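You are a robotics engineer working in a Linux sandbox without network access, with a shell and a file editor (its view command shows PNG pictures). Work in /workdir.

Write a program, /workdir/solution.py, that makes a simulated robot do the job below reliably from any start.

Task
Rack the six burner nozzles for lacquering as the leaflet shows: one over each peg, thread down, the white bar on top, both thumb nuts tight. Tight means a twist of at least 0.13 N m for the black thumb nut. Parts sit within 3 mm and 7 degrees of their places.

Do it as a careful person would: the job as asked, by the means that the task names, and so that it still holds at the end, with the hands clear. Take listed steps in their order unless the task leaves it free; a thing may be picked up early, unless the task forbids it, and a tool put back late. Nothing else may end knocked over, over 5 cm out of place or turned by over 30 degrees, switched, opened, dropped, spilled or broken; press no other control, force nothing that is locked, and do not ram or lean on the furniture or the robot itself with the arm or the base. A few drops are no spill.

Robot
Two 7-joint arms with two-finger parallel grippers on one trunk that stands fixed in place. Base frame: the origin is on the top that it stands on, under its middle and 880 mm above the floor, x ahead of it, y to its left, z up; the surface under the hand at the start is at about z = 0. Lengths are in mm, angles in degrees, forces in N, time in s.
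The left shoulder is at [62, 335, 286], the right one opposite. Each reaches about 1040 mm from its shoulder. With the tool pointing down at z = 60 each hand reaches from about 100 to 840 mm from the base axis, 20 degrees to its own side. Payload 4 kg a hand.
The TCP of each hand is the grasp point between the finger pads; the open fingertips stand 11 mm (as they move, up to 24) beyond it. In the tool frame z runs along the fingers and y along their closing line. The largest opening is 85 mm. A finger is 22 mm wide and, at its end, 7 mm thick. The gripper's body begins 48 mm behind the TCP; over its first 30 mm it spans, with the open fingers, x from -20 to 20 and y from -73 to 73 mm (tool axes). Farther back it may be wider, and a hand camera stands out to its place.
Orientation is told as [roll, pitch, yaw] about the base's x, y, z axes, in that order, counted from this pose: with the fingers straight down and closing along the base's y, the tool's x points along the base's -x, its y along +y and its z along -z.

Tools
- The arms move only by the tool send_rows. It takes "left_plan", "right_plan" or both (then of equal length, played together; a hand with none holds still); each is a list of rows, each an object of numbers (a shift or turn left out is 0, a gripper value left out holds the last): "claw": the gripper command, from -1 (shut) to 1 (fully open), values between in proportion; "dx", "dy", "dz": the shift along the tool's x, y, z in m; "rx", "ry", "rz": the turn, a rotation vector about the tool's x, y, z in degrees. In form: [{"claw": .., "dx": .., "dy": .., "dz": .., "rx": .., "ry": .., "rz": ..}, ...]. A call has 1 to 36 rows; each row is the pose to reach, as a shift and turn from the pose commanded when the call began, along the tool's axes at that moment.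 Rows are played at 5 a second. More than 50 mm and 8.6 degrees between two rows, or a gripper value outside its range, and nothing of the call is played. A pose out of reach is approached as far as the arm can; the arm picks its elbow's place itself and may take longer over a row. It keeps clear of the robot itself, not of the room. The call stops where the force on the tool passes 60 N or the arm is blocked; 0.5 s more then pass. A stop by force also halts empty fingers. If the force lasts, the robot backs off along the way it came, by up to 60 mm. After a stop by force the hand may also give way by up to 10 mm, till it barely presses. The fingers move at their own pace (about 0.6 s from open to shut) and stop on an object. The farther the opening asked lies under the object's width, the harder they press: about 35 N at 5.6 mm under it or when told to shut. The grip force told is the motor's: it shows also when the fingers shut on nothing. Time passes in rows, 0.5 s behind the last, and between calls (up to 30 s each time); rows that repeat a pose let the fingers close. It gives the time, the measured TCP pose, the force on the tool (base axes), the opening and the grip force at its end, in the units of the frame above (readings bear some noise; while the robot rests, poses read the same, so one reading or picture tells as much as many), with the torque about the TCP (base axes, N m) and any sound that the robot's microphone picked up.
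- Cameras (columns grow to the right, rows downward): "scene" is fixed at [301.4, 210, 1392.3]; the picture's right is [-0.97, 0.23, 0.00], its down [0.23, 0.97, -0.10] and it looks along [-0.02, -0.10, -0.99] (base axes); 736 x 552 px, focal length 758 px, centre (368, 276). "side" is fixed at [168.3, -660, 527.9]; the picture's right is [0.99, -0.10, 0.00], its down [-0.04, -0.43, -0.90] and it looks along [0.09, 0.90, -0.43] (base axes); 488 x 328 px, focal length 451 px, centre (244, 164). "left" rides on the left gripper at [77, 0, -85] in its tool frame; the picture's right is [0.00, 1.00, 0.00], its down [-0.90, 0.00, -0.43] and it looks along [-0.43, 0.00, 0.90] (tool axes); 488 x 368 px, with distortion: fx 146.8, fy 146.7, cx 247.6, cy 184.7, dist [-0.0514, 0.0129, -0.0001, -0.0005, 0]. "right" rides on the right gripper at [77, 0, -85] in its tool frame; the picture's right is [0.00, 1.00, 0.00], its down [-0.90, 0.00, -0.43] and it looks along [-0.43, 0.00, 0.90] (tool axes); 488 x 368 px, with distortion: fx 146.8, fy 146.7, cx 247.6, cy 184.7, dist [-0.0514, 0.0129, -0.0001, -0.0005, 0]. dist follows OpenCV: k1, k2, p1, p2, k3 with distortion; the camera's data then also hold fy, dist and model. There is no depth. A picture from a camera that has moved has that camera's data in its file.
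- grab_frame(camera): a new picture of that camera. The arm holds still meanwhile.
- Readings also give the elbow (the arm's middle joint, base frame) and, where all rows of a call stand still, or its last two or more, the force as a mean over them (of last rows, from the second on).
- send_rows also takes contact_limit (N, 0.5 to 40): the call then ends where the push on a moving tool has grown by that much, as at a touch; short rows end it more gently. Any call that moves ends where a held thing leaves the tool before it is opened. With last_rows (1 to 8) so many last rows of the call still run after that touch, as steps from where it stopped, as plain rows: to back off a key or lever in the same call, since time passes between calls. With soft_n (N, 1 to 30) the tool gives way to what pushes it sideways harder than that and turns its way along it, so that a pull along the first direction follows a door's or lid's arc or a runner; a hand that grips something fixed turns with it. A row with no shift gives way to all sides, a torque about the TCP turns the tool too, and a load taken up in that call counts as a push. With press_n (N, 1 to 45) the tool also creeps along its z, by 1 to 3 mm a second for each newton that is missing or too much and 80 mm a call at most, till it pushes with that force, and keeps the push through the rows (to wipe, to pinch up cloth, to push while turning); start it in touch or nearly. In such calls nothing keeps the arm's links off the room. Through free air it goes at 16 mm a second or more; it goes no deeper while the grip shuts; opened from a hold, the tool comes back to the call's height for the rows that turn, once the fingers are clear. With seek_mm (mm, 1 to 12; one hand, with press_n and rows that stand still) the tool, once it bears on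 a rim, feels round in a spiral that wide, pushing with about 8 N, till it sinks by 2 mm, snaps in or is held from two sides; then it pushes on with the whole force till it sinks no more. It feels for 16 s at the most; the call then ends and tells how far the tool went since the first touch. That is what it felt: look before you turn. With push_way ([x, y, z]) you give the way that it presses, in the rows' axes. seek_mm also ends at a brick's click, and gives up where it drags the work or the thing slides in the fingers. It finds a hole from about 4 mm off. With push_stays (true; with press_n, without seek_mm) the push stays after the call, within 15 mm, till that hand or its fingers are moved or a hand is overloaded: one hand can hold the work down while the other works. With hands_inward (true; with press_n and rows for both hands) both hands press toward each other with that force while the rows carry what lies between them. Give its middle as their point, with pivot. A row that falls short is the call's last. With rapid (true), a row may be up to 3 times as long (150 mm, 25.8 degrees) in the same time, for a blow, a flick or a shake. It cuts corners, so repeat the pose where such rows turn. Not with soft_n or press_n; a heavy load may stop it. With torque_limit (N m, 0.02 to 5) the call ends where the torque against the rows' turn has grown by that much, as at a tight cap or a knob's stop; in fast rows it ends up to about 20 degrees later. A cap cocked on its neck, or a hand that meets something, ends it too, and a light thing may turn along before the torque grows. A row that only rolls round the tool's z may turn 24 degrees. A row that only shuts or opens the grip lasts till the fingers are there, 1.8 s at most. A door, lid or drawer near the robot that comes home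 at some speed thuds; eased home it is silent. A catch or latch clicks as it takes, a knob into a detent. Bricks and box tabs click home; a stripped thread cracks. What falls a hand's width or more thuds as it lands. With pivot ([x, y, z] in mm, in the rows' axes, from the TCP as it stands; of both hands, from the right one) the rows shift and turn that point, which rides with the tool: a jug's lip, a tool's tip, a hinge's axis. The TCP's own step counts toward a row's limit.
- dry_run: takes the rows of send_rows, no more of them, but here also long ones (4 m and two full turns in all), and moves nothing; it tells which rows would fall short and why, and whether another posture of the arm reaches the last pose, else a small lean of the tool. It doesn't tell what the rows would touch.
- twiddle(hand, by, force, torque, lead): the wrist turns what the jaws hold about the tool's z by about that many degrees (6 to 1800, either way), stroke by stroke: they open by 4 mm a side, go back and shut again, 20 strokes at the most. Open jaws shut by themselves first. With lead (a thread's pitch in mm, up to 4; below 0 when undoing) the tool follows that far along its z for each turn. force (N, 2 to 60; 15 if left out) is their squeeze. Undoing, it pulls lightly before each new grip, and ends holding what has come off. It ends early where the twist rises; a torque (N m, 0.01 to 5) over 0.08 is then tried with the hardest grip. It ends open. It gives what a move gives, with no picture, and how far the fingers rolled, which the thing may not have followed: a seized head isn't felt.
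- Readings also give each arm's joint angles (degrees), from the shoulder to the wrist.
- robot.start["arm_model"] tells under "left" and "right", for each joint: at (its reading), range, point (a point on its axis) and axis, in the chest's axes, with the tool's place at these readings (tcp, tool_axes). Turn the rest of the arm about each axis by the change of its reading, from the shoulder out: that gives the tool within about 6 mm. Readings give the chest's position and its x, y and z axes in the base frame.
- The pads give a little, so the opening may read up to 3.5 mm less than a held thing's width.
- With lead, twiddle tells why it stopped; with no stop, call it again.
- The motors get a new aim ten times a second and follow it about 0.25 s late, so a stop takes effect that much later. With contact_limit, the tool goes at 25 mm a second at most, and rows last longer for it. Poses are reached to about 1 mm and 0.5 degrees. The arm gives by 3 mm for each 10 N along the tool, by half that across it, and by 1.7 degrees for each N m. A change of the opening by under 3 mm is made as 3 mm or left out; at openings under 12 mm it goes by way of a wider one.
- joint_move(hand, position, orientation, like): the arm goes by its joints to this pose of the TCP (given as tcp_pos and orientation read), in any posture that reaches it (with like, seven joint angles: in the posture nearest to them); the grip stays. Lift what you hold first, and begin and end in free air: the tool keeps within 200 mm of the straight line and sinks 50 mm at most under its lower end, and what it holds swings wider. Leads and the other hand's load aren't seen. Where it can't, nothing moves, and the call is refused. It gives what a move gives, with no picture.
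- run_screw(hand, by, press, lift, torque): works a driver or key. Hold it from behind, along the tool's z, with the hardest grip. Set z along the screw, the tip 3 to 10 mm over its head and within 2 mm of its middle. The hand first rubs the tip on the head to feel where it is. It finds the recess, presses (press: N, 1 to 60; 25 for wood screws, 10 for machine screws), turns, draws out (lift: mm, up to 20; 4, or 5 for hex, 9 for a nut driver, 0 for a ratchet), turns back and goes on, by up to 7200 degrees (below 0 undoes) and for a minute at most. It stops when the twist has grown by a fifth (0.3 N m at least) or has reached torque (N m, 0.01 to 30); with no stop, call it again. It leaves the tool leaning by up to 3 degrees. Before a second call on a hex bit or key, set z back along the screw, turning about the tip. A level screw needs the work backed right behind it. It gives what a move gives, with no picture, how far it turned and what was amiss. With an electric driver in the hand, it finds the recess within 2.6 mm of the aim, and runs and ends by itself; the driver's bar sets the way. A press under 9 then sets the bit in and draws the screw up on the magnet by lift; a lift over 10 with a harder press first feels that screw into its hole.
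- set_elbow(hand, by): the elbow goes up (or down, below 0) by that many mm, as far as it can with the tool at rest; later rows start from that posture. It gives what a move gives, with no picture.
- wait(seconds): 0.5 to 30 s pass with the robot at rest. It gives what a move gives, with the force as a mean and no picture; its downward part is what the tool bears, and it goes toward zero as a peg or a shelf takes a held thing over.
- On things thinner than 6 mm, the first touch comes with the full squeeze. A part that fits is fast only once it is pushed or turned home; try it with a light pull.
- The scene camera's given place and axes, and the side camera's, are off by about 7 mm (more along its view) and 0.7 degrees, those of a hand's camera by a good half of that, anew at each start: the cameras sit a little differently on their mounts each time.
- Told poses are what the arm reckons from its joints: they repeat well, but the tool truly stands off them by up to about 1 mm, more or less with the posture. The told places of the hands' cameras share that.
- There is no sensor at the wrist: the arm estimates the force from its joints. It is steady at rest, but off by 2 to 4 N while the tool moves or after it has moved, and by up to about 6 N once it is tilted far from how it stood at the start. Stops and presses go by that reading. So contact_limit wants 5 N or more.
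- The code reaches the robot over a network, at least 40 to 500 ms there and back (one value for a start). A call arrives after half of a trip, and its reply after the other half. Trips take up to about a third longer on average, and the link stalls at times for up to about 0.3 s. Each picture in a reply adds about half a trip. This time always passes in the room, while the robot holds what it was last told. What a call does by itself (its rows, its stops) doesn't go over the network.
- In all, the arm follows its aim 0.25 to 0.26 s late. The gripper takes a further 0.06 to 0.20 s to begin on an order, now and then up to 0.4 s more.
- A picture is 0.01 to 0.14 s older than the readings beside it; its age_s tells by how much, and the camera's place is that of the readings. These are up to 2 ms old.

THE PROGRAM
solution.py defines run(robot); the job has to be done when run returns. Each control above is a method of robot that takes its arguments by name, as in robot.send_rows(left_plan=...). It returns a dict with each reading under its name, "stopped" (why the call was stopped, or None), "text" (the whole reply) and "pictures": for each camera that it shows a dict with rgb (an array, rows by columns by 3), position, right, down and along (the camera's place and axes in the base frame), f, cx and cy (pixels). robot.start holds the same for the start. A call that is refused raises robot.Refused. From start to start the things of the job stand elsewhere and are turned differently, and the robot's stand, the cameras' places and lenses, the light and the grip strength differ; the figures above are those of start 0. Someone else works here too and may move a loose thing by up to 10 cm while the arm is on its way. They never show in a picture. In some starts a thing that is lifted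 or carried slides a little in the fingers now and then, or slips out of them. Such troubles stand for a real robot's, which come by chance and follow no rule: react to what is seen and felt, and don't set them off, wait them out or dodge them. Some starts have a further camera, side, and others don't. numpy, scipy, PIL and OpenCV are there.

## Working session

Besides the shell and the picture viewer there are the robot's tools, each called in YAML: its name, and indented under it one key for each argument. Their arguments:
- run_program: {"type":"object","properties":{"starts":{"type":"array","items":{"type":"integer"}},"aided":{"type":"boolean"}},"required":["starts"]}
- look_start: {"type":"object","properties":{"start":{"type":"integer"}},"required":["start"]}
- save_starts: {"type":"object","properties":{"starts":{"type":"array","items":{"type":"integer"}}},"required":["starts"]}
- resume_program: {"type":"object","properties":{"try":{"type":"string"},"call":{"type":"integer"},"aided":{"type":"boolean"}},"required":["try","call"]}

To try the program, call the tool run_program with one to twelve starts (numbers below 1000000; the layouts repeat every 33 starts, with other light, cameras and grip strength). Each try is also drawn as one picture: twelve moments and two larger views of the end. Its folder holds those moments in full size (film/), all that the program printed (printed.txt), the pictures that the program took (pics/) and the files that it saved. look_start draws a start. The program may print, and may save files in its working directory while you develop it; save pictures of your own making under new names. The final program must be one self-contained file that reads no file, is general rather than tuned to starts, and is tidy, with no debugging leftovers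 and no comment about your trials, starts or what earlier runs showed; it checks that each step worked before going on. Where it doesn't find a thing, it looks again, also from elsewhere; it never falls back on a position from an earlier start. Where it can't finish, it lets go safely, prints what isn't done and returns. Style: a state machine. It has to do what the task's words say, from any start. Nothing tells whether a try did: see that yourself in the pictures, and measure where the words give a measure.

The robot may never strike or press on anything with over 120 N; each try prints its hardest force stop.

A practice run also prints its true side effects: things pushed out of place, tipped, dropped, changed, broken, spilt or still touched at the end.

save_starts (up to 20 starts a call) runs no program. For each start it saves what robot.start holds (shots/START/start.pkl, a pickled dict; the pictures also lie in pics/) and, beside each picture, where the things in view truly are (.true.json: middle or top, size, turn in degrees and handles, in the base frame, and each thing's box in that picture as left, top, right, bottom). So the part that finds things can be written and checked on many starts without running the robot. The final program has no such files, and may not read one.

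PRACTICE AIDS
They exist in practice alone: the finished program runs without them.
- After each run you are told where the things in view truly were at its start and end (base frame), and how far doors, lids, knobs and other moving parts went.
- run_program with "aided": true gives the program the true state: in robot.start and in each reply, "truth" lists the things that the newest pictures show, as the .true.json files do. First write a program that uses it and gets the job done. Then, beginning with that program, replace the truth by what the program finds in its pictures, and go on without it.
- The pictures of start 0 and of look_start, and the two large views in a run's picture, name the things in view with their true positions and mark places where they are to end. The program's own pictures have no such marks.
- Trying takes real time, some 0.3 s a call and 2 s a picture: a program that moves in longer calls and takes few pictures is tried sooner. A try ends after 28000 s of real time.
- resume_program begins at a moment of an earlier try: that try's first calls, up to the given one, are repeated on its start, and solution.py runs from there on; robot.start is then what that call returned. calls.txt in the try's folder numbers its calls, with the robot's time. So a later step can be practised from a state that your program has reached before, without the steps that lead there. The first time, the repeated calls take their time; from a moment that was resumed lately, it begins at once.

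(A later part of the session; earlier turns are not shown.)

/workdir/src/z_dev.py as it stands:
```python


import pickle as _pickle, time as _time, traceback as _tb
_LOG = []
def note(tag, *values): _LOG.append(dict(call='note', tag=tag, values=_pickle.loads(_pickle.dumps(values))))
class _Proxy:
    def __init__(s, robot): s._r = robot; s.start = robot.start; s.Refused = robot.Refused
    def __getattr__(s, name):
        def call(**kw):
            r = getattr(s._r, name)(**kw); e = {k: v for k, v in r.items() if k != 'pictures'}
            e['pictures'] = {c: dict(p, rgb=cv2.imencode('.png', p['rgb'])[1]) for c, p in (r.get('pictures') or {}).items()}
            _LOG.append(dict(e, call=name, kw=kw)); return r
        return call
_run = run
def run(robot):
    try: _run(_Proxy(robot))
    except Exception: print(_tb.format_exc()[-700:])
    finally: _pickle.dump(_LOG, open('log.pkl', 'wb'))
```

View /workdir/v/a.png

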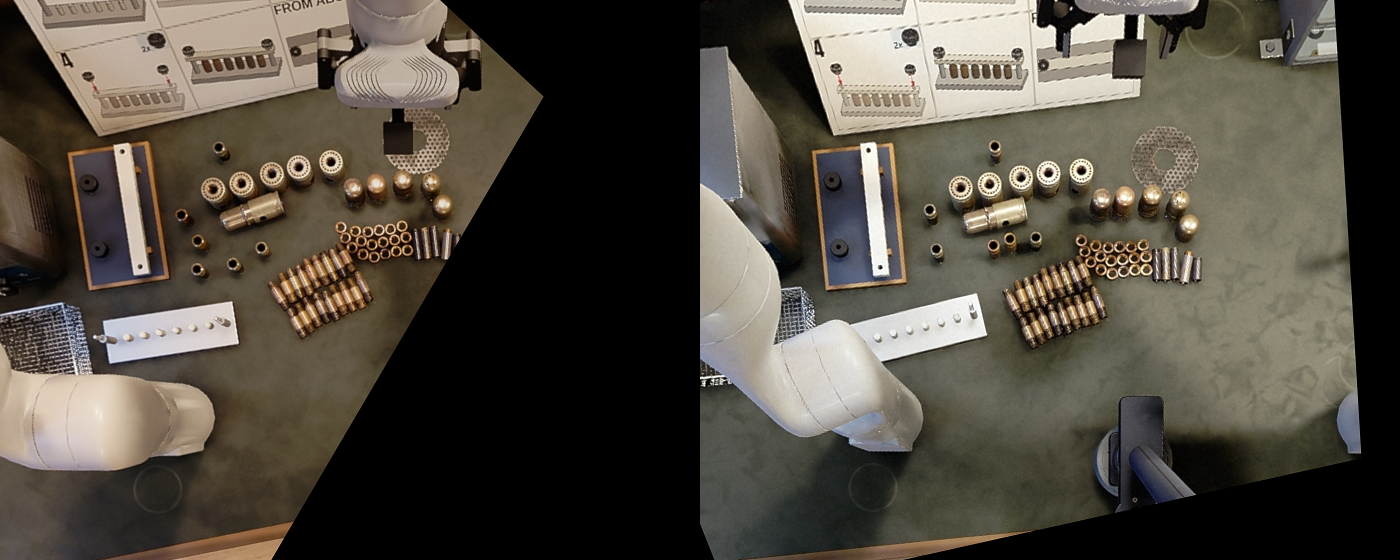

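```bash
cd /workdir && ls && cat build.sh && wc -l src/* && cat src/a_geometry.py src/b_vision.py
```

```text
base.py
build.sh
cam.py
ed.py
ex1.py
ex2.py
ex3.py
ex4.py
ex5.py
ex6.py
ex7.py
ex8.py
lg.py
m1.py
m2.py
m3.py
m4.py
m5.py
m6.py
mkexp.py
pics
runs
shots
solution.py
src
start0
t1.py
tab.py
tab2.py
v
vw.py
#!/bin/sh
cd /workdir; cat src/[a-y]_*.py src/z_dev.py > solution.py; python -c "import solution"
   86 src/a_geometry.py
  270 src/b_vision.py
  107 src/c_hand.py
  341 src/d_job.py
   18 src/z_dev.py
  822 total
"""Rack six burner nozzles, lay the keeper bar on them and tighten both thumb nuts.

Lengths are in mm and angles in degrees, in the base frame. A tool pose is
[x, y, z, yaw, lean about x, lean about y]; a frame on the bench is [x, y, yaw].
"""
import itertools

import cv2
import numpy as np
from scipy import ndimage, optimize
from scipy.spatial.transform import Rotation

# The parts.
PLATE_SIZE, PLATE_TOP = (178.0, 60.0), 10.0
PEGS, PEG_TOP = (55.0, 33.0, 11.0, -11.0, -33.0, -55.0), 28.0
STUDS, STUD_TOP = (78.0, -78.0), 66.0
NOZZLE_WIDTH, NOZZLE_HEIGHT, NOZZLE_BORE = 16.0, 34.0, 5.3
BAR_SIZE, BAR_THICKNESS, BAR_HOLE = (176.0, 20.0), 8.0, 3.5
BAR_TOP_ON_BOARD, BAR_TOP_ON_RACK = 27.0, 52.0
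BOARD_SIZE, BOARD_TOP = (180.0, 100.0), 9.0
NUT_WIDTH, NUT_HEIGHT, NUT_BORE, NUT_PITCH = 22.0, 16.0, 2.7, 1.0

# The hand.
CAMERA_OUT, CAMERA_BACK = 77.0, 85.0
LAST_FREE_ROW = 196
TRAVEL_HEIGHT = 125.0


# ---------------------------------------------------------------- geometry

def heading(yaw):
    return np.array([np.cos(np.radians(yaw)), np.sin(np.radians(yaw))])


def wrap(angle, period=360.0):
    return (angle + period / 2) % period - period / 2


def from_frame(frame, points):
    """Points (2-D or 3-D) given in a frame on the bench, in the base frame."""
    out = np.array(points, float)
    out[..., :2] = out[..., :2] @ np.array([heading(frame[2]), heading(frame[2] + 90)]) + frame[:2]
    return out


def to_frame(frame, points):
    out = np.array(points, float)
    out[..., :2] = (out[..., :2] - frame[:2]) @ np.array([heading(frame[2]), heading(frame[2] + 90)]).T
    return out


def pose(xy, z, yaw, lean=(0.0, 0.0)):
    return np.array([xy[0], xy[1], z, yaw, lean[0], lean[1]], float)


def at_height(tool, z):
    return pose(tool, z, tool[3], tool[4:])


def camera_over(xy, z, yaw):
    """The upright pose with the TCP at height z and the hand camera right above xy."""
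    return pose(np.asarray(xy[:2]) + CAMERA_OUT * heading(yaw), z, yaw)


def lean_toward(direction, angle):
    """The lean that takes the wrist toward this compass direction."""
    return angle * heading(direction + 90)


def tool_axes(tool):
    turn = Rotation.from_rotvec([tool[4], tool[5], 0], degrees=True) * Rotation.from_euler("z", tool[3], degrees=True)
    return turn.as_matrix() @ np.diag([-1.0, 1.0, -1.0])


def from_tool(tool, points):
    return np.asarray(points, float) @ tool_axes(tool).T + tool[:3]


def to_tool(tool, points):
    return (np.asarray(points, float) - tool[:3]) @ tool_axes(tool)


def grid(frame, half_size, step, z):
    """Points of a level grid round a frame: columns run along its x, rows along its y."""
    x, y = (step * np.arange(-round(half / step), round(half / step) + 1) for half in half_size)
    return from_frame(frame, np.dstack([*np.meshgrid(x, y), np.full((len(y), len(x)), z)]))


# ------------------------------------------------------------------ vision

class View:
    """A picture of a hand camera. The mount is that camera's shift and turn off its told place."""

    def __init__(self, picture, tool, mount):
        self.tool = tool
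        colour = picture["rgb"].astype(np.float32)
        self.grey = colour.mean(axis=2)
        self.log = np.log(colour + 15)
        self.told_position = np.array(picture["position"], float)
        left, _, right = np.linalg.svd(np.column_stack([picture["right"], picture["down"], picture["along"]]))
        self.told_axes = left @ right
        self.focal = np.array([picture["f"], picture.get("fy", picture["f"])], float)
        self.centre = np.array([picture["cx"], picture["cy"]]) - 0.5
        self.distortion = np.array(picture.get("dist", np.zeros(5)), float)
        self.remount(mount)

    def remount(self, mount):
        self.position = self.told_position + self.told_axes @ mount[:3]
        self.axes = self.told_axes @ Rotation.from_rotvec(mount[3:], degrees=True).as_matrix()

    @property
    def lightness(self):
        return self.log.mean(axis=2)

    @property
    def blueness(self):
        return self.log[..., 2] - self.log[..., 0]

    def project(self, points):
        local = (np.asarray(points, float) - self.position) @ self.axes
        x, y = (np.clip(local[..., i] / np.maximum(local[..., 2], 1e-3), -4, 4) for i in (0, 1))
        k1, k2, p1, p2, k3 = self.distortion
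        r = x * x + y * y
        gain = 1 + r * (k1 + r * (k2 + r * k3))
        bent = [x * gain + 2 * p1 * x * y + p2 * (r + 2 * x * x), y * gain + p1 * (r + 2 * y * y) + 2 * p2 * x * y]
        return np.stack(bent, axis=-1) * self.focal + self.centre

    def slant(self, points):
        """Tangent of the angle off the vertical under which the points are seen."""
        offset = np.asarray(points) - self.position
        return np.hypot(offset[..., 0], offset[..., 1]) / np.maximum(-offset[..., 2], 1)

    def slide(self, point, z):
        """Where the line of sight through a point is at height z."""
        return self.position + (point - self.position) * (z - self.position[2]) / (point[2] - self.position[2])

    def sample(self, points, image, between_fingers=False):
        """The image at a 2-D array of points, and which of them are in sight."""
        u, v = np.moveaxis(self.project(points).astype(np.float32), -1, 0)
        last_row = image.shape[0] - 2 if between_fingers else LAST_FREE_ROW
        seen = (u > 1) & (u < image.shape[1] - 2) & (v > 1) & (v < last_row)
        return cv2.remap(image, u, v, cv2.INTER_LINEAR, borderMode=cv2.BORDER_REPLICATE), seen


def peaks(score, least, spacing):
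    """Indices of the local maxima of a map, best first."""
    found = np.argwhere((score > least) & (score == ndimage.maximum_filter(score, spacing)))
    return sorted(map(tuple, found), key=lambda index: -score[index])


def search_rectangle(view, image, size, z):
    """The level rectangle of this size that stands out best from its surroundings: (score, frame)."""
    step, best = 2.0, (-1.0, None)
    radius = 1.3 * (view.position[2] - z)
    plan, seen = view.sample(grid([*view.position[:2], 0], (radius, radius), step, z), image)
    seen = ndimage.minimum_filter(seen, 5).astype(np.float32)
    middle = len(plan) // 2
    half = [round(side / step / 2) for side in size]
    for yaw in np.arange(-90.0, 90.0, 2.5):
        turn = cv2.getRotationMatrix2D((middle, middle), yaw, 1)
        turned, valid = (cv2.warpAffine(layer, turn, plan.shape) for layer in (plan, seen))
        sides = []
        for axis, reach, window in ((0, half[1], (2 * half[0] - 3, 1)), (1, half[0], (1, 2 * half[1] - 3))):
            rise = np.clip((np.roll(turned, -2, axis) - np.roll(turned, 2, axis)) / 0.4, -1, 1) * valid
            rise = cv2.blur(rise, window)
            sides += [np.roll(rise, reach, axis), -np.roll(rise, -reach, axis)]
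        score = (np.min(sides, axis=0) + np.mean(sides, axis=0)) / 2
        if score.max() > best[0]:
            row, column = np.unravel_index(cv2.blur(score, (3, 3)).argmax(), score.shape)
            centre = from_frame([*view.position[:2], yaw], step * np.array([column - middle, row - middle]))
            best = (float(score.max()), np.array([*centre, yaw]))
    return best


def strongest_rise(profiles, offsets, smoothing):
    """For each row of samples, the offset at which it rises most steeply and that slope."""
    slope = ndimage.gaussian_filter1d(profiles, smoothing, axis=1, order=1, mode="nearest") / (offsets[1] - offsets[0])
    top, height = slope.argmax(axis=1), slope.max(axis=1)
    weight = np.maximum(slope - 0.5 * height[:, None], 0)
    run = np.cumsum(weight == 0, axis=1)
    weight = weight * (run == run[np.arange(len(run)), top][:, None]) + 1e-9
    return weight @ offsets / weight.sum(axis=1), height


def robust_solve(matrix, values, scale, damping):
    """Damped least squares that discounts outliers: (solution, residuals)."""
    weight = np.ones(len(values))
    for _ in range(8):
        weighted = matrix * weight[:, None]
        solution = np.linalg.solve(weighted.T @ matrix + np.diag(damping), weighted.T @ values)
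        residuals = values - matrix @ solution
        weight = 1 / (1 + (residuals / scale) ** 2)
    return solution, residuals


def fit_rectangle(view, frame, size, z, reaches=(6, 3, 2.5), ridge=0.0):
    """Fit the outline of a light rectangle: (frame, share of it that was found, its excess in size).

    The middle of both short sides is left out over a half width of ridge.
    """
    along = np.linspace(4 - size[0] / 2, size[0] / 2 - 4, 30)
    across = np.linspace(ridge + 1, size[1] / 2 - 4, 5)
    rim = [(x, s * size[1] / 2, z, 0, s, 0) for s in (-1, 1) for x in along]
    rim += [(s * size[0] / 2, t * y, z, s, 0, 0) for s in (-1, 1) for t in (-1, 1) for y in across]
    points, normals = np.hsplit(np.array(rim), 2)
    lever = np.radians(points[:, 0] * normals[:, 1] - points[:, 1] * normals[:, 0])
    matrix = np.column_stack([normals[:, :2], lever, np.ones(len(points))])
    frame = np.array(frame, float)
    for reach in reaches:
        offsets = np.arange(-reach - 1, reach + 1.01, 0.2)
        profiles, seen = view.sample(from_frame(frame, points[:, None] + offsets[:, None] * normals[:, None]), view.grey)
        shift, slope = strongest_rise(-profiles, offsets, 3)
        seen = seen.all(axis=1)
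        use = seen & (slope > 5)
        if use.sum() < 20:
            return frame, 0.0, 0.0
        change, residuals = robust_solve(matrix[use], shift[use], reach / 10, [0.01] * 4)
        frame = np.array([*from_frame(frame, change[:2]), frame[2] + change[2]])
    return frame, np.sum(np.abs(residuals) < 0.6) / seen.sum(), change[3]


def fit_circle(view, centre, radius, reach=2.5, image=None):
    """Fit a level circle that is darker inside than outside: (centre, radius, scatter)."""
    centre = np.array(centre, float)
    spokes = np.column_stack([heading(np.arange(0, 360, 15)).T, np.zeros(24)])
    radii = np.arange(max(radius - reach - 1, 0), radius + reach, 0.1)
    matrix = np.column_stack([spokes[:, :2], np.ones(24)])
    for _ in range(4):
        profiles, _ = view.sample(centre + radii[:, None] * spokes[:, None], view.grey if image is None else image, True)
        found, _ = strongest_rise(profiles, radii, 5)
        change, residuals = robust_solve(matrix, found, 0.3, [1e-6] * 3)
        centre[:2] += change[:2]
    return centre, change[2], np.median(np.abs(residuals))


def ring_contrast(plan, step, inner, outer):
    """By how much a ring of radius outer is lighter, on its darker half, than the band inner within it."""
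    span = round((outer + 2) / step)
    y, x = np.mgrid[-span:span + 1, -span:span + 1] * step
    radius, angle = np.hypot(x, y), np.arctan2(y, x)
    kernels = [np.exp(4 * np.cos(angle - k * np.pi / 4) - (radius - outer) ** 2) for k in range(8)]
    kernels.append(1.0 * ((radius >= inner[0]) & (radius <= inner[1])))
    *sectors, core = (cv2.filter2D(plan, -1, kernel / kernel.sum()) for kernel in kernels)
    return np.log((np.sort(sectors, axis=0)[:4].mean(axis=0) + 10) / (core + 10))


def bore_score(view, points, step, between_fingers=False):
    """How much each point of a grid looks like a nozzle's dark bore in its bright rim, and where it is in sight."""
    plan, seen = view.sample(points, view.grey, between_fingers)
    seen = ndimage.minimum_filter(seen, round(15 / step))
    return ring_contrast(plan, step, (0, 3.7), 6.6) * seen, seen


def locate_bore(view, near, radius):
    """The nozzle bore that shows best within a radius of a point, at the point's height: (centre, score)."""
    points = grid([near[0], near[1], 0], (radius + 10, radius + 10), 0.5, near[2])
    score, _ = bore_score(view, points, 0.5, True)
    score[np.linalg.norm(points - near, axis=2) > radius] = -1
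    best = np.unravel_index(score.argmax(), score.shape)
    centre, _, scatter = fit_circle(view, points[best], NOZZLE_BORE)
    sharp = scatter < 0.4 and np.linalg.norm(centre - points[best]) < 2
    return centre if sharp else points[best], float(score[best])


def calibrate(views, mount):
    """The camera mount under which the bores seen from different places and yaws coincide, or None."""
    owners, rays = [], []
    for index, view in enumerate(views):
        points = grid([*view.position[:2], 0], (180, 180), 1.0, NOZZLE_HEIGHT)
        score = bore_score(view, points, 1.0)[0] * (view.slant(points) < 1.0)
        for peak in peaks(score, 0.6, 13)[:8]:
            centre, radius, scatter = fit_circle(view, points[peak], NOZZLE_BORE)
            if scatter < 0.25 and abs(radius - NOZZLE_BORE) < 1.0:
                owners.append(index)
                rays.append((centre - view.position) @ view.axes)
    if len(rays) < 10:
        return None
    owners, rays = np.array(owners), np.array(rays)
    axes = np.array([views[index].told_axes for index in owners])
    positions = np.array([views[index].told_position for index in owners])

    def gaps(trial):
        origin = positions + axes @ trial[:3]
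        way = np.einsum("nij,nj->ni", axes, Rotation.from_rotvec(trial[3:], degrees=True).apply(rays))
        spots = origin[:, :2] + way[:, :2] * (NOZZLE_HEIGHT - origin[:, 2:]) / way[:, 2:]
        return spots[first] - spots[second]

    first, second = np.nonzero(owners[:, None] < owners)
    trials = [mount + [x, 0.9 * y, 0.43 * y, 0, 0, 0] for x in range(-16, 17, 2) for y in range(-16, 17, 2)]
    mount = max(trials, key=lambda trial: np.exp(-np.sum(gaps(trial) ** 2, axis=1) / 18).sum())
    for gate in (8.0, 4.0, 1.5):
        same = np.linalg.norm(gaps(mount), axis=1) < gate
        mount = optimize.least_squares(lambda trial: np.r_[gaps(trial)[same].ravel(), trial[:3] / 20, trial[3:] / 2],
                                       mount, loss="cauchy", f_scale=gate / 5).x
    return mount if np.sum(np.linalg.norm(gaps(mount), axis=1) < 0.8) >= 20 else None


def find_nozzles(views, frame, half_size):
    """Places where the views agree on a bore at a standing nozzle's height, best first: [(xy, score)]."""
    points = grid(frame, half_size, 1.0, NOZZLE_HEIGHT)
    total, weights = 0.0, 0.4
    for view in views:
        score, seen = bore_score(view, points, 1.0)
        weight = seen * np.exp(-(view.slant(points) / 0.8) ** 2)
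        total, weights = total + weight * score, weights + weight
    score = total / weights
    return [(points[peak][:2], float(score[peak])) for peak in peaks(score, 0.45, 15)]


class Clutter:
    """What stands high enough on the mat to be in the fingers' way, carved out of several views."""

    STEP = 1.5

    def __init__(self, views):
        self.masks = [(view, self.not_mat(view)) for view in views]

    @staticmethod
    def not_mat(view):
        log = cv2.GaussianBlur(view.log, (0, 0), 0.8)
        redness, lightness = log[..., 0] - log[..., 1], log.mean(axis=2)
        slope = np.hypot(*np.gradient(cv2.GaussianBlur(lightness, (0, 0), 1.0)))
        rough = cv2.dilate(slope, np.ones((9, 9)))[:LAST_FREE_ROW]
        mat = np.nonzero(rough <= np.percentile(rough, 25))
        cues = [(redness - np.median(redness[mat]) - 0.04) / 0.08, (lightness - np.median(lightness[mat]) - 0.3) / 0.25,
                (slope - 0.05) / 0.08]
        mask = np.clip(np.max(cues, axis=0), 0, 1).astype(np.float32)
        return cv2.morphologyEx(mask, cv2.MORPH_CLOSE, cv2.getStructuringElement(cv2.MORPH_ELLIPSE, (7, 7)))

    def obstacles(self, xy, heights=(15, 21)):
        """Points round xy that no view shows to be free at these heights."""
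        solid = True
        for z in heights:
            points, belief = grid([xy[0], xy[1], 0], (60, 60), self.STEP, z), 1.0
            for view, mask in self.masks:
                taken, seen = view.sample(points, mask)
                belief = belief * np.where(seen & (view.slant(points) < 1.1), 0.25 + 0.75 * taken, 1)
            solid = solid & (belief > 0.3)
        return points[solid][:, :2]


def nut_score(view, points, step, between_fingers=False):
    """How much each point of a grid looks like the black bore in a nut's even, dark top, and where it is in sight."""
    plan, seen = view.sample(points, view.grey, between_fingers)
    seen = ndimage.minimum_filter(seen, round(15 / step))
    return np.minimum(ring_contrast(plan, step, (0, 1.8), 5.0), ring_contrast(plan, step, (0, 1.8), 8.0)) * seen, seen


def locate_nut(view, near, radius):
    points = grid([near[0], near[1], 0], (radius + 12, radius + 12), 0.5, near[2])
    score, _ = nut_score(view, points, 0.5, True)
    score[np.linalg.norm(points - near, axis=2) > radius] = -1
    best = np.unravel_index(score.argmax(), score.shape)
    centre, _, scatter = fit_circle(view, points[best], NUT_BORE)
    sharp = scatter < 0.5 and np.linalg.norm(centre - points[best]) < 1.5
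    return centre if sharp else points[best], float(score[best])
```

```bash
cd /workdir && cat src/c_hand.py src/d_job.py
```

```text
# ------------------------------------------------------------------ motion

class Stuck(Exception):
    """The job can't be taken any further."""


class Hand:
    """One arm. Rows count from the pose last commanded, so that pose is kept as aim."""

    def __init__(self, robot, side):
        self.robot, self.side = robot, side
        self.reply = robot.wait(seconds=0.5)
        self.mount = np.zeros(6)
        self.aim = np.zeros(6)
        self.trust_reading()

    def reading(self, name):
        return np.array(self.reply[f"{self.side}_{name}"], float)

    @property
    def width(self):
        return float(self.reading("gripper_width"))

    @property
    def measured(self):
        turn = Rotation.from_euler("xyz", self.reading("orientation"), degrees=True)
        up = turn.apply([0, 0, 1])
        lean = lean_toward(np.degrees(np.arctan2(up[1], up[0])), np.degrees(np.arctan2(np.hypot(*up[:2]), up[2])))
        yaw = (Rotation.from_rotvec([*lean, 0], degrees=True).inv() * turn).as_rotvec(degrees=True)[2]
        return np.array([*self.reading("tcp_pos"), self.aim[3] + wrap(yaw - self.aim[3]), *lean])

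    def trust_reading(self):
        self.aim, self.variance, self.turns = self.measured, 0.3, 1

    def correct_aim(self, origin):
        """Average the scatter of single landings out of the aim."""
        error, moved = self.measured - self.aim, self.aim - origin
        if np.linalg.norm(moved[:3]) > 1.5:
            self.variance += (0.0015 * np.linalg.norm(moved[:3])) ** 2
            gain = self.variance / (self.variance + 0.14)
            self.aim[:3] += gain * error[:3]
            self.variance *= 1 - gain
        if np.linalg.norm(moved[3:]) > 1:
            self.turns = min(self.turns + 1, 8)
            self.aim[3:] += error[3:] / self.turns

    def spread(self, path, step, turn):
        """Poses from the aim along a path, at most a step and a turn apart."""
        poses, last = [], self.aim
        for goal in path:
            change = goal - last
            count = int(np.ceil(max(np.linalg.norm(change[:3]) / step, np.linalg.norm(change[3:]) / turn, 1)))
            poses += [last + change * (i + 1) / count for i in range(count)]
            last = goal
        return poses

    def rows(self, poses, width=None):
        axes, rows = tool_axes(self.aim), []
        for tool in poses:
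            turn = Rotation.from_matrix(axes.T @ tool_axes(tool)).as_rotvec(degrees=True)
            values = [*to_tool(self.aim, tool[:3]) / 1000, *turn] + ([] if width is None else [width / 42.5 - 1])
            rows.append(dict(zip(("dx", "dy", "dz", "rx", "ry", "rz", "claw"), map(float, values))))
        return {f"{self.side}_plan": rows}

    def reaches(self, *path):
        try:
            return "every row is in reach" in self.robot.dry_run(**self.rows(self.spread(path, 150, 40)))["text"]
        except self.robot.Refused:
            return False

    def move(self, *path, width=None, step=40.0, turn=8.0, touching=False, **options):
        """Go along a path; returns why the robot stopped short, or None."""
        poses = self.spread(path, step, turn)
        for first in range(0, len(poses), 36):
            origin, part = self.aim, poses[first:first + 36]
            self.reply = self.robot.send_rows(**self.rows(part, width), **options)
            self.aim = part[-1].copy()
            if self.reply["stopped"]:
                self.aim = origin
                fine = np.array([origin] + self.spread(part, 0.1, 0.2))
                gaps = fine - self.measured
                gaps[:, 3] = wrap(gaps[:, 3])
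                self.aim = fine[np.linalg.norm(gaps, axis=1).argmin()]
            astray = "out of reach" in self.reply["text"] or np.linalg.norm((self.measured - self.aim)[:3]) > 4
            if astray or "press_n" in options:
                self.trust_reading()
            elif not (touching or self.reply["stopped"]):
                self.correct_aim(origin)
            if self.reply["stopped"] or (astray and "press_n" not in options):
                return self.reply["stopped"] or "out of reach"
        return None

    def grip(self, width):
        self.move(self.aim, width=width)
        return self.width

    def lower(self, z, step=4.0, limit=8.0):
        """Go down gently; returns whether something stopped the hand."""
        return self.move(at_height(self.aim, z), step=step, touching=True, contact_limit=limit) is not None

    def rise(self, z=TRAVEL_HEIGHT, step=25.0):
        return self.move(at_height(self.aim, z), step=step) if self.aim[2] < z - 1 else None

    def look(self):
        return View(self.robot.grab_frame(camera=self.side)["pictures"][self.side], self.measured, self.mount)


# ----------------------------------------------------------------- the job

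# Corners of the hand in its tool frame: camera, knuckles and the box opposite the camera.
HAND_OUTLINE = np.array([(x, side * y, z) for side in (-1, 1) for x, y, z in (
    (97, 0, -80), (97, 22, -80), (97, 22, -125), (60, 42, -80), (20, 64, -48), (-20, 64, -48), (-40, 35, -85),
    (-53, 20, -85), (-53, 0, -85), (-53, 20, -125))], float)
NOZZLE_GRIP, BAR_GRIP, NUT_GRIP = 10.0, 15.0, 14.0  # from the TCP down to the top of the held part


class Job:
    """The state machine: each state is a method that returns the next state, or None at the end."""

    def __init__(self, robot):
        self.robot = robot
        self.hand, self.other = Hand(robot, "right"), Hand(robot, "left")
        self.rack = self.board = self.bar = None
        self.nozzles, self.clutter = [], None
        self.free_pegs, self.bare_studs = list(PEGS), list(STUDS)
        self.held = None

    # ---- getting about

    def is_clear(self, path):
        """Whether the hand keeps off the tall cleaner that stands behind the parts board."""
        if self.board is None:
            return True
        corners = np.array([from_tool(tool, HAND_OUTLINE) for tool in self.hand.spread(path, 15, 8)])
        x, y, z = np.moveaxis(to_frame(self.board, corners), -1, 0)
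        return not np.any((x > -80) & (x < 140) & (y > 68) & (z < 255))

    def route(self, goal, then=()):
        """A clear way to the goal from which the arm also reaches the poses that follow, or None."""
        here = self.hand.aim
        ways = [[goal], [np.r_[here[:3], goal[3:]], goal], [np.r_[goal[:3], here[3:]], goal]]
        if self.board is not None:
            out, back = (np.r_[from_frame(self.board, np.minimum(to_frame(self.board, end[:2]), (np.inf, -50))), end[2:]]
                         for end in (here, goal))
            hub = [*from_frame(self.board, [-50, -110]), max(here[2], goal[2])]
            ways += [[out, back, goal], [out, np.r_[hub, here[3:]], np.r_[hub, goal[3:]], back, goal]]
        return next((way for way in ways if self.is_clear([*way, *then]) and self.hand.reaches(*way, *then)), None)

    def travel(self, goals, down_to=None, width=None):
        """Go to the first of the goals that can be reached; returns it, or None."""
        for goal in goals:
            way = self.route(goal, [] if down_to is None else [at_height(goal, down_to)])
            if way:
                stop = self.hand.move(*way, width=width)
                if stop:
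                    print("stopped on the way:", stop)
                    return self.travel(goals, down_to, width)
                return goal
        return None

    def yaws(self, yaw, period):
        """The yaws in the wrist's range that equal this one up to a period, nearest to it first."""
        return sorted((y for y in yaw + period * np.arange(-24, 25) if -290 < y < 50), key=lambda y: abs(y - yaw))

    def look_at(self, xy, z, yaw, period=45):
        if self.travel([camera_over(xy, z, y) for y in self.yaws(yaw, period)]) is None:
            return None
        return self.hand.look()

    def measure_rack(self, yaw=None):
        view = self.look_at(self.rack, TRAVEL_HEIGHT, self.rack[2] if yaw is None else yaw, 90)
        if view is None:
            raise Stuck("the rack is out of reach")
        frame, share, excess = fit_rectangle(view, self.rack, PLATE_SIZE, PLATE_TOP, ridge=14)
        if share < 0.6:
            score, frame = search_rectangle(view, view.lightness, PLATE_SIZE, PLATE_TOP)
            self.rack = np.array([*frame[:2], wrap(frame[2] + 90, 180) - 90])
            note("rack moved", score, frame)
            if score < 0.5:
                raise Stuck("rack lost")
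            return self.measure_rack(yaw)
        note("rack", frame, share, excess)
        self.rack = frame
        return view

    # ---- states

    def park_other_arm(self):
        self.other.rise(400, 40)
        self.other.move(pose((150, 720), 400, 40))
        return self.find_fixtures

    def find_fixtures(self):
        best = {}
        self.hand.rise(280, 40)
        for xy in ((320, 130), (320, 260), (320, 0)):
            self.hand.move(camera_over(xy, 280, -90), width=85)
            view = self.hand.look()
            for name, image, size, z in (("rack", view.lightness, PLATE_SIZE, PLATE_TOP),
                                         ("board", view.blueness, BOARD_SIZE, BOARD_TOP)):
                found = search_rectangle(view, image, size, z)
                note("find " + name, *found)
                best[name] = max(best.get(name, found), found, key=lambda entry: entry[0])
            if min(score for score, _ in best.values()) > 0.6:
                break
        self.board, self.rack = best["board"][1], best["rack"][1]
        self.rack[2] = wrap(self.rack[2] + 90, 180) - 90
        return self.survey

    def survey(self):
        stations = [(50, -85), (50, -190), (50, -295), (-70, -295), (-70, -190), (-70, -85), (-190, -85), (-190, -190),
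                    (-190, -295)]
        views = [self.look_at(from_frame(self.board, xy), (140, 115)[i % 2], -200 + 28 * i) for i, xy in enumerate(stations)]
        views = [view for view in views if view]
        if self.clutter is None:
            mount = calibrate(views, self.hand.mount)
            if mount is None:
                raise Stuck("no calibration")
            note("mount", mount)
            self.hand.mount = mount
            for view in views:
                view.remount(mount)
            view = self.look_at(from_frame(self.board, [0, -25]), TRAVEL_HEIGHT, self.board[2] - 90)
            self.board = search_rectangle(view, view.blueness, BOARD_SIZE, BOARD_TOP)[1]
            note("board", self.board)
            views += [view, self.measure_rack()]
        self.clutter = Clutter(views)
        found = find_nozzles(views, [*from_frame(self.board, [-70, -170]), self.board[2]], (250, 230))
        found = [(xy, score) for xy, score in found if np.any(np.abs(to_frame(self.rack, xy)) > (70, 8))]
        note("nozzles", [np.r_[xy, score] for xy, score in found])
        self.nozzles = [xy for xy, _ in found[:len(self.free_pegs)]]
        return self.pick_nozzle

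    def finger_room(self, obstacles, xy, yaw):
        """The distance from the open fingers round xy to the nearest obstacle."""
        local = np.abs(to_frame([*xy[:2], yaw], obstacles[np.linalg.norm(obstacles - xy[:2], axis=1) > 13]))
        outside = np.abs(local - (0, 19)) - (11, 7)
        gaps = np.linalg.norm(np.maximum(outside, 0), axis=1) + np.minimum(outside.max(axis=1), 0)
        return np.sum(np.clip(1 - gaps / 6, 0, 1.5) ** 2)

    def pick_nozzle(self):
        hand, xy = self.hand, self.nozzles.pop(0)
        obstacles = self.clutter.obstacles(xy)
        yaws = sorted(self.yaws(self.rack[2], 15),
                      key=lambda yaw: self.finger_room(obstacles, xy, yaw) + abs(yaw - self.rack[2]) / 15)
        grip_z = NOZZLE_HEIGHT + NOZZLE_GRIP
        goal = self.travel([pose(xy, 105, yaw) for yaw in yaws[:10]], grip_z, 26)
        if goal is None:
            raise Stuck("a nozzle is out of reach")
        centre, score = locate_bore(hand.look(), np.r_[xy, NOZZLE_HEIGHT], 5)
        note("hover", xy, centre[:2] - xy, score, goal[3], self.finger_room(obstacles, xy, goal[3]))
        if score < 0.4:
            return self.survey
        hand.move(pose(xy, 80, goal[3]))
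        if hand.lower(grip_z, 5):
            note("touch", hand.measured)
        hand.grip(0)
        view = hand.look()
        centre, score = locate_bore(view, np.r_[view.tool[:2], NOZZLE_HEIGHT], 5)
        self.held = to_tool(view.tool, centre)
        note("grip", hand.width, self.held, score)
        if abs(hand.width - 15.5) > 2:
            hand.grip(26)
            hand.rise()
            return self.survey
        hand.rise()
        return self.place_nozzle

    def place_nozzle(self):
        hand = self.hand
        self.measure_rack()
        if hand.width < 5:
            raise Stuck("nozzle lost")
        peg = from_frame(self.rack, [self.free_pegs[0], 0])
        goal = pose(peg + self.held[0] * heading(self.rack[2]), 115, self.rack[2])
        if self.travel([goal], 55) is None:
            raise Stuck("a peg is out of reach")
        hand.move(at_height(goal, 92), step=15)
        view = hand.look()
        centre, score = locate_bore(view, from_tool(view.tool, self.held), 8)
        note("over", hand.width, to_tool(view.tool, centre) - self.held, score)
        if hand.width < 5:
            raise Stuck("nozzle lost")
        hand.lower(54.5, 3)
        note("in", hand.measured - goal * [1, 1, 0, 1, 1, 1], hand.reading("force"))
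        if hand.measured[2] > 62:
            hand.look()
            hand.move(hand.aim, hand.aim, hand.aim, press_n=8, seek_mm=4)
            note("seek", hand.measured - goal * [1, 1, 0, 1, 1, 1])
            hand.look()
            if hand.measured[2] > 62:
                raise Stuck("peg missed")
        hand.grip(26)
        hand.rise(105)
        self.free_pegs.pop(0)
        return self.pick_nozzle if self.free_pegs else self.pick_bar

    def pick_bar(self):
        hand = self.hand
        view = self.look_at(from_frame(self.board, [0, -25]), 105, self.board[2] - 90)
        score, frame = search_rectangle(view, view.lightness, BAR_SIZE, BAR_TOP_ON_BOARD)
        frame, share, excess = fit_rectangle(view, frame, BAR_SIZE, BAR_TOP_ON_BOARD)
        note("bar", score, frame, share, excess)
        if share < 0.6:
            raise Stuck("bar not found")
        grip_z = BAR_TOP_ON_BOARD + BAR_GRIP
        goal = self.travel([pose(frame, 105, yaw) for yaw in self.yaws(frame[2], 180)], grip_z, 32)
        if goal is None:
            raise Stuck("the bar is out of reach")
        hand.move(at_height(goal, 60))
        hand.lower(grip_z, 5)
        hand.grip(0)
        view = hand.look()
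        frame[2] = goal[3]
        holes = [fit_circle(view, from_frame(frame, [x, 0, BAR_TOP_ON_BOARD]), BAR_HOLE) for x in (-78, 78)]
        self.held = np.array([to_tool(view.tool, hole[0]) for hole in holes])
        note("bar grip", hand.width, self.held.ravel(), [hole[1:] for hole in holes])
        if abs(hand.width - 20) > 2:
            hand.grip(32)
            hand.rise()
            return self.pick_bar
        hand.rise()
        return self.place_bar

    def place_bar(self):
        hand = self.hand
        self.measure_rack(self.rack[2] + 90 if hand.aim[3] > self.rack[2] else self.rack[2] - 90)
        yaw = self.rack[2] + np.degrees((self.held[0, 1] - self.held[1, 1]) / 156)
        goal = pose(self.rack[:2] + (self.held[0, 0] - 78) * heading(yaw), 115, yaw)
        if self.travel([goal], 65) is None:
            raise Stuck("the rack is out of reach")
        hand.move(at_height(goal, 98), step=15)
        view = hand.look()
        holes = [fit_circle(view, from_tool(view.tool, hole), BAR_HOLE) for hole in self.held]
        note("bar over", hand.width, (np.array([to_tool(view.tool, hole[0]) for hole in holes]) - self.held).ravel())
        if hand.width < 5:
            raise Stuck("bar lost")
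        hand.lower(66, 2)
        note("bar in", hand.measured - goal * [1, 1, 0, 1, 1, 1], hand.reading("force"))
        if hand.measured[2] > 72:
            hand.look()
            hand.move(hand.aim, hand.aim, hand.aim, press_n=8, seek_mm=3)
            note("seek", hand.measured - goal * [1, 1, 0, 1, 1, 1])
            hand.look()
            if hand.measured[2] > 72:
                raise Stuck("studs missed")
        hand.grip(32)
        hand.rise()
        self.measure_rack()
        return self.pick_nut

    def pick_nut(self):
        hand = self.hand
        view = self.look_at(from_frame(self.board, [0, 10]), 100, self.board[2] - 90)
        x = -45 if len(self.bare_studs) == 2 else 45
        centre, score = locate_nut(view, from_frame(self.board, [x, 28, 25]), 8)
        note("nut", centre, score)
        if score < 0.15:
            raise Stuck("nut not found")
        lean = lean_toward(self.board[2] - 90, 14)
        grip = pose(centre, 25, self.board[2] - 270, lean)
        grip[:3] = from_tool(grip, [0, 0, -NUT_GRIP])
        if self.travel([at_height(grip, 105)], grip[2], 32) is None:
            raise Stuck("a nut is out of reach")
        hand.move(at_height(grip, 60))
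        view = hand.look()
        seen, score = locate_nut(view, centre, 5)
        note("nut hover", seen - centre, score)
        hand.lower(grip[2], 5)
        hand.grip(0)
        view = hand.look()
        seen, score = locate_nut(view, centre, 5)
        self.held = to_tool(view.tool, centre) * [1, 0, 1]
        note("nut grip", hand.width, self.held, to_tool(view.tool, seen), score)
        if abs(hand.width - 22) > 2:
            raise Stuck("nut missed")
        self.nut_grip = grip
        hand.rise()
        return self.place_nut

    def place_nut(self):
        hand = self.hand
        self.measure_rack(self.rack[2] - 180)
        stud = from_frame(self.rack, [self.bare_studs[0], 0, STUD_TOP + NUT_HEIGHT])
        goal = np.r_[stud, self.nut_grip[3:]]
        goal[:3] = from_tool(goal, -self.held)
        if self.travel([at_height(goal, 120)], 88) is None:
            raise Stuck("a stud is out of reach")
        hand.move(at_height(goal, goal[2] + 8), step=15)
        view = hand.look()
        seen, score = locate_nut(view, from_tool(view.tool, self.held), 6)
        note("nut over", hand.width, to_tool(view.tool, seen), score)
        if hand.width < 5:
            raise Stuck("nut lost")
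        hand.lower(goal[2] - 9, 1.5, 7)
        note("nut on", hand.measured - goal, hand.reading("force"))
        if hand.measured[2] > goal[2] - 2:
            hand.look()
            hand.move(hand.aim, hand.aim, hand.aim, press_n=8, seek_mm=3, push_way=list(tool_axes(hand.aim)[2] * -1))
            note("seek", hand.measured - goal)
        hand.grip(32)
        return self.tighten_nut

    def twist(self, x, z):
        hand = self.hand
        stud = from_frame(self.rack, [x, 0])
        goal = self.travel([pose(stud, 105, self.rack[2] - 150)], 81)
        view = hand.look()
        note("nut height", *locate_nut(view, np.r_[stud, z - 14], 6))
        hand.lower(z)
        done = 0
        for _ in range(6):
            hand.reply = self.robot.twiddle(hand="right", by=720, force=15, torque=0.2, lead=NUT_PITCH)
            hand.trust_reading()
            done += hand.reply["fingers rolled"]
            note("twiddle", done, hand.reply["strokes"], hand.aim - goal * [1, 1, 0, 1, 1, 1])
            if hand.reply["stopped"]:
                break
            hand.move(at_height(hand.aim, max(z - done / 360, 82)))
        hand.grip(32)
        hand.rise(105)
        hand.look()

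    def tighten_nut(self):
        self.hand.rise(105)
        self.twist(self.bare_studs.pop(0), 88)
        self.measure_rack(self.rack[2] - 180)
        return self.pick_nut if self.bare_studs else self.retighten

    def retighten(self):
        for x in STUDS * 2:
            self.twist(x, 82)
        self.measure_rack(self.rack[2] - 180)
        self.hand.rise(220)


def run(robot):
    job = Job(robot)
    state = job.park_other_arm
    try:
        while state:
            state = state()
    except Stuck as reason:
        print("Not done:", reason)
        job.hand.rise(200)
        job.hand.look()
```

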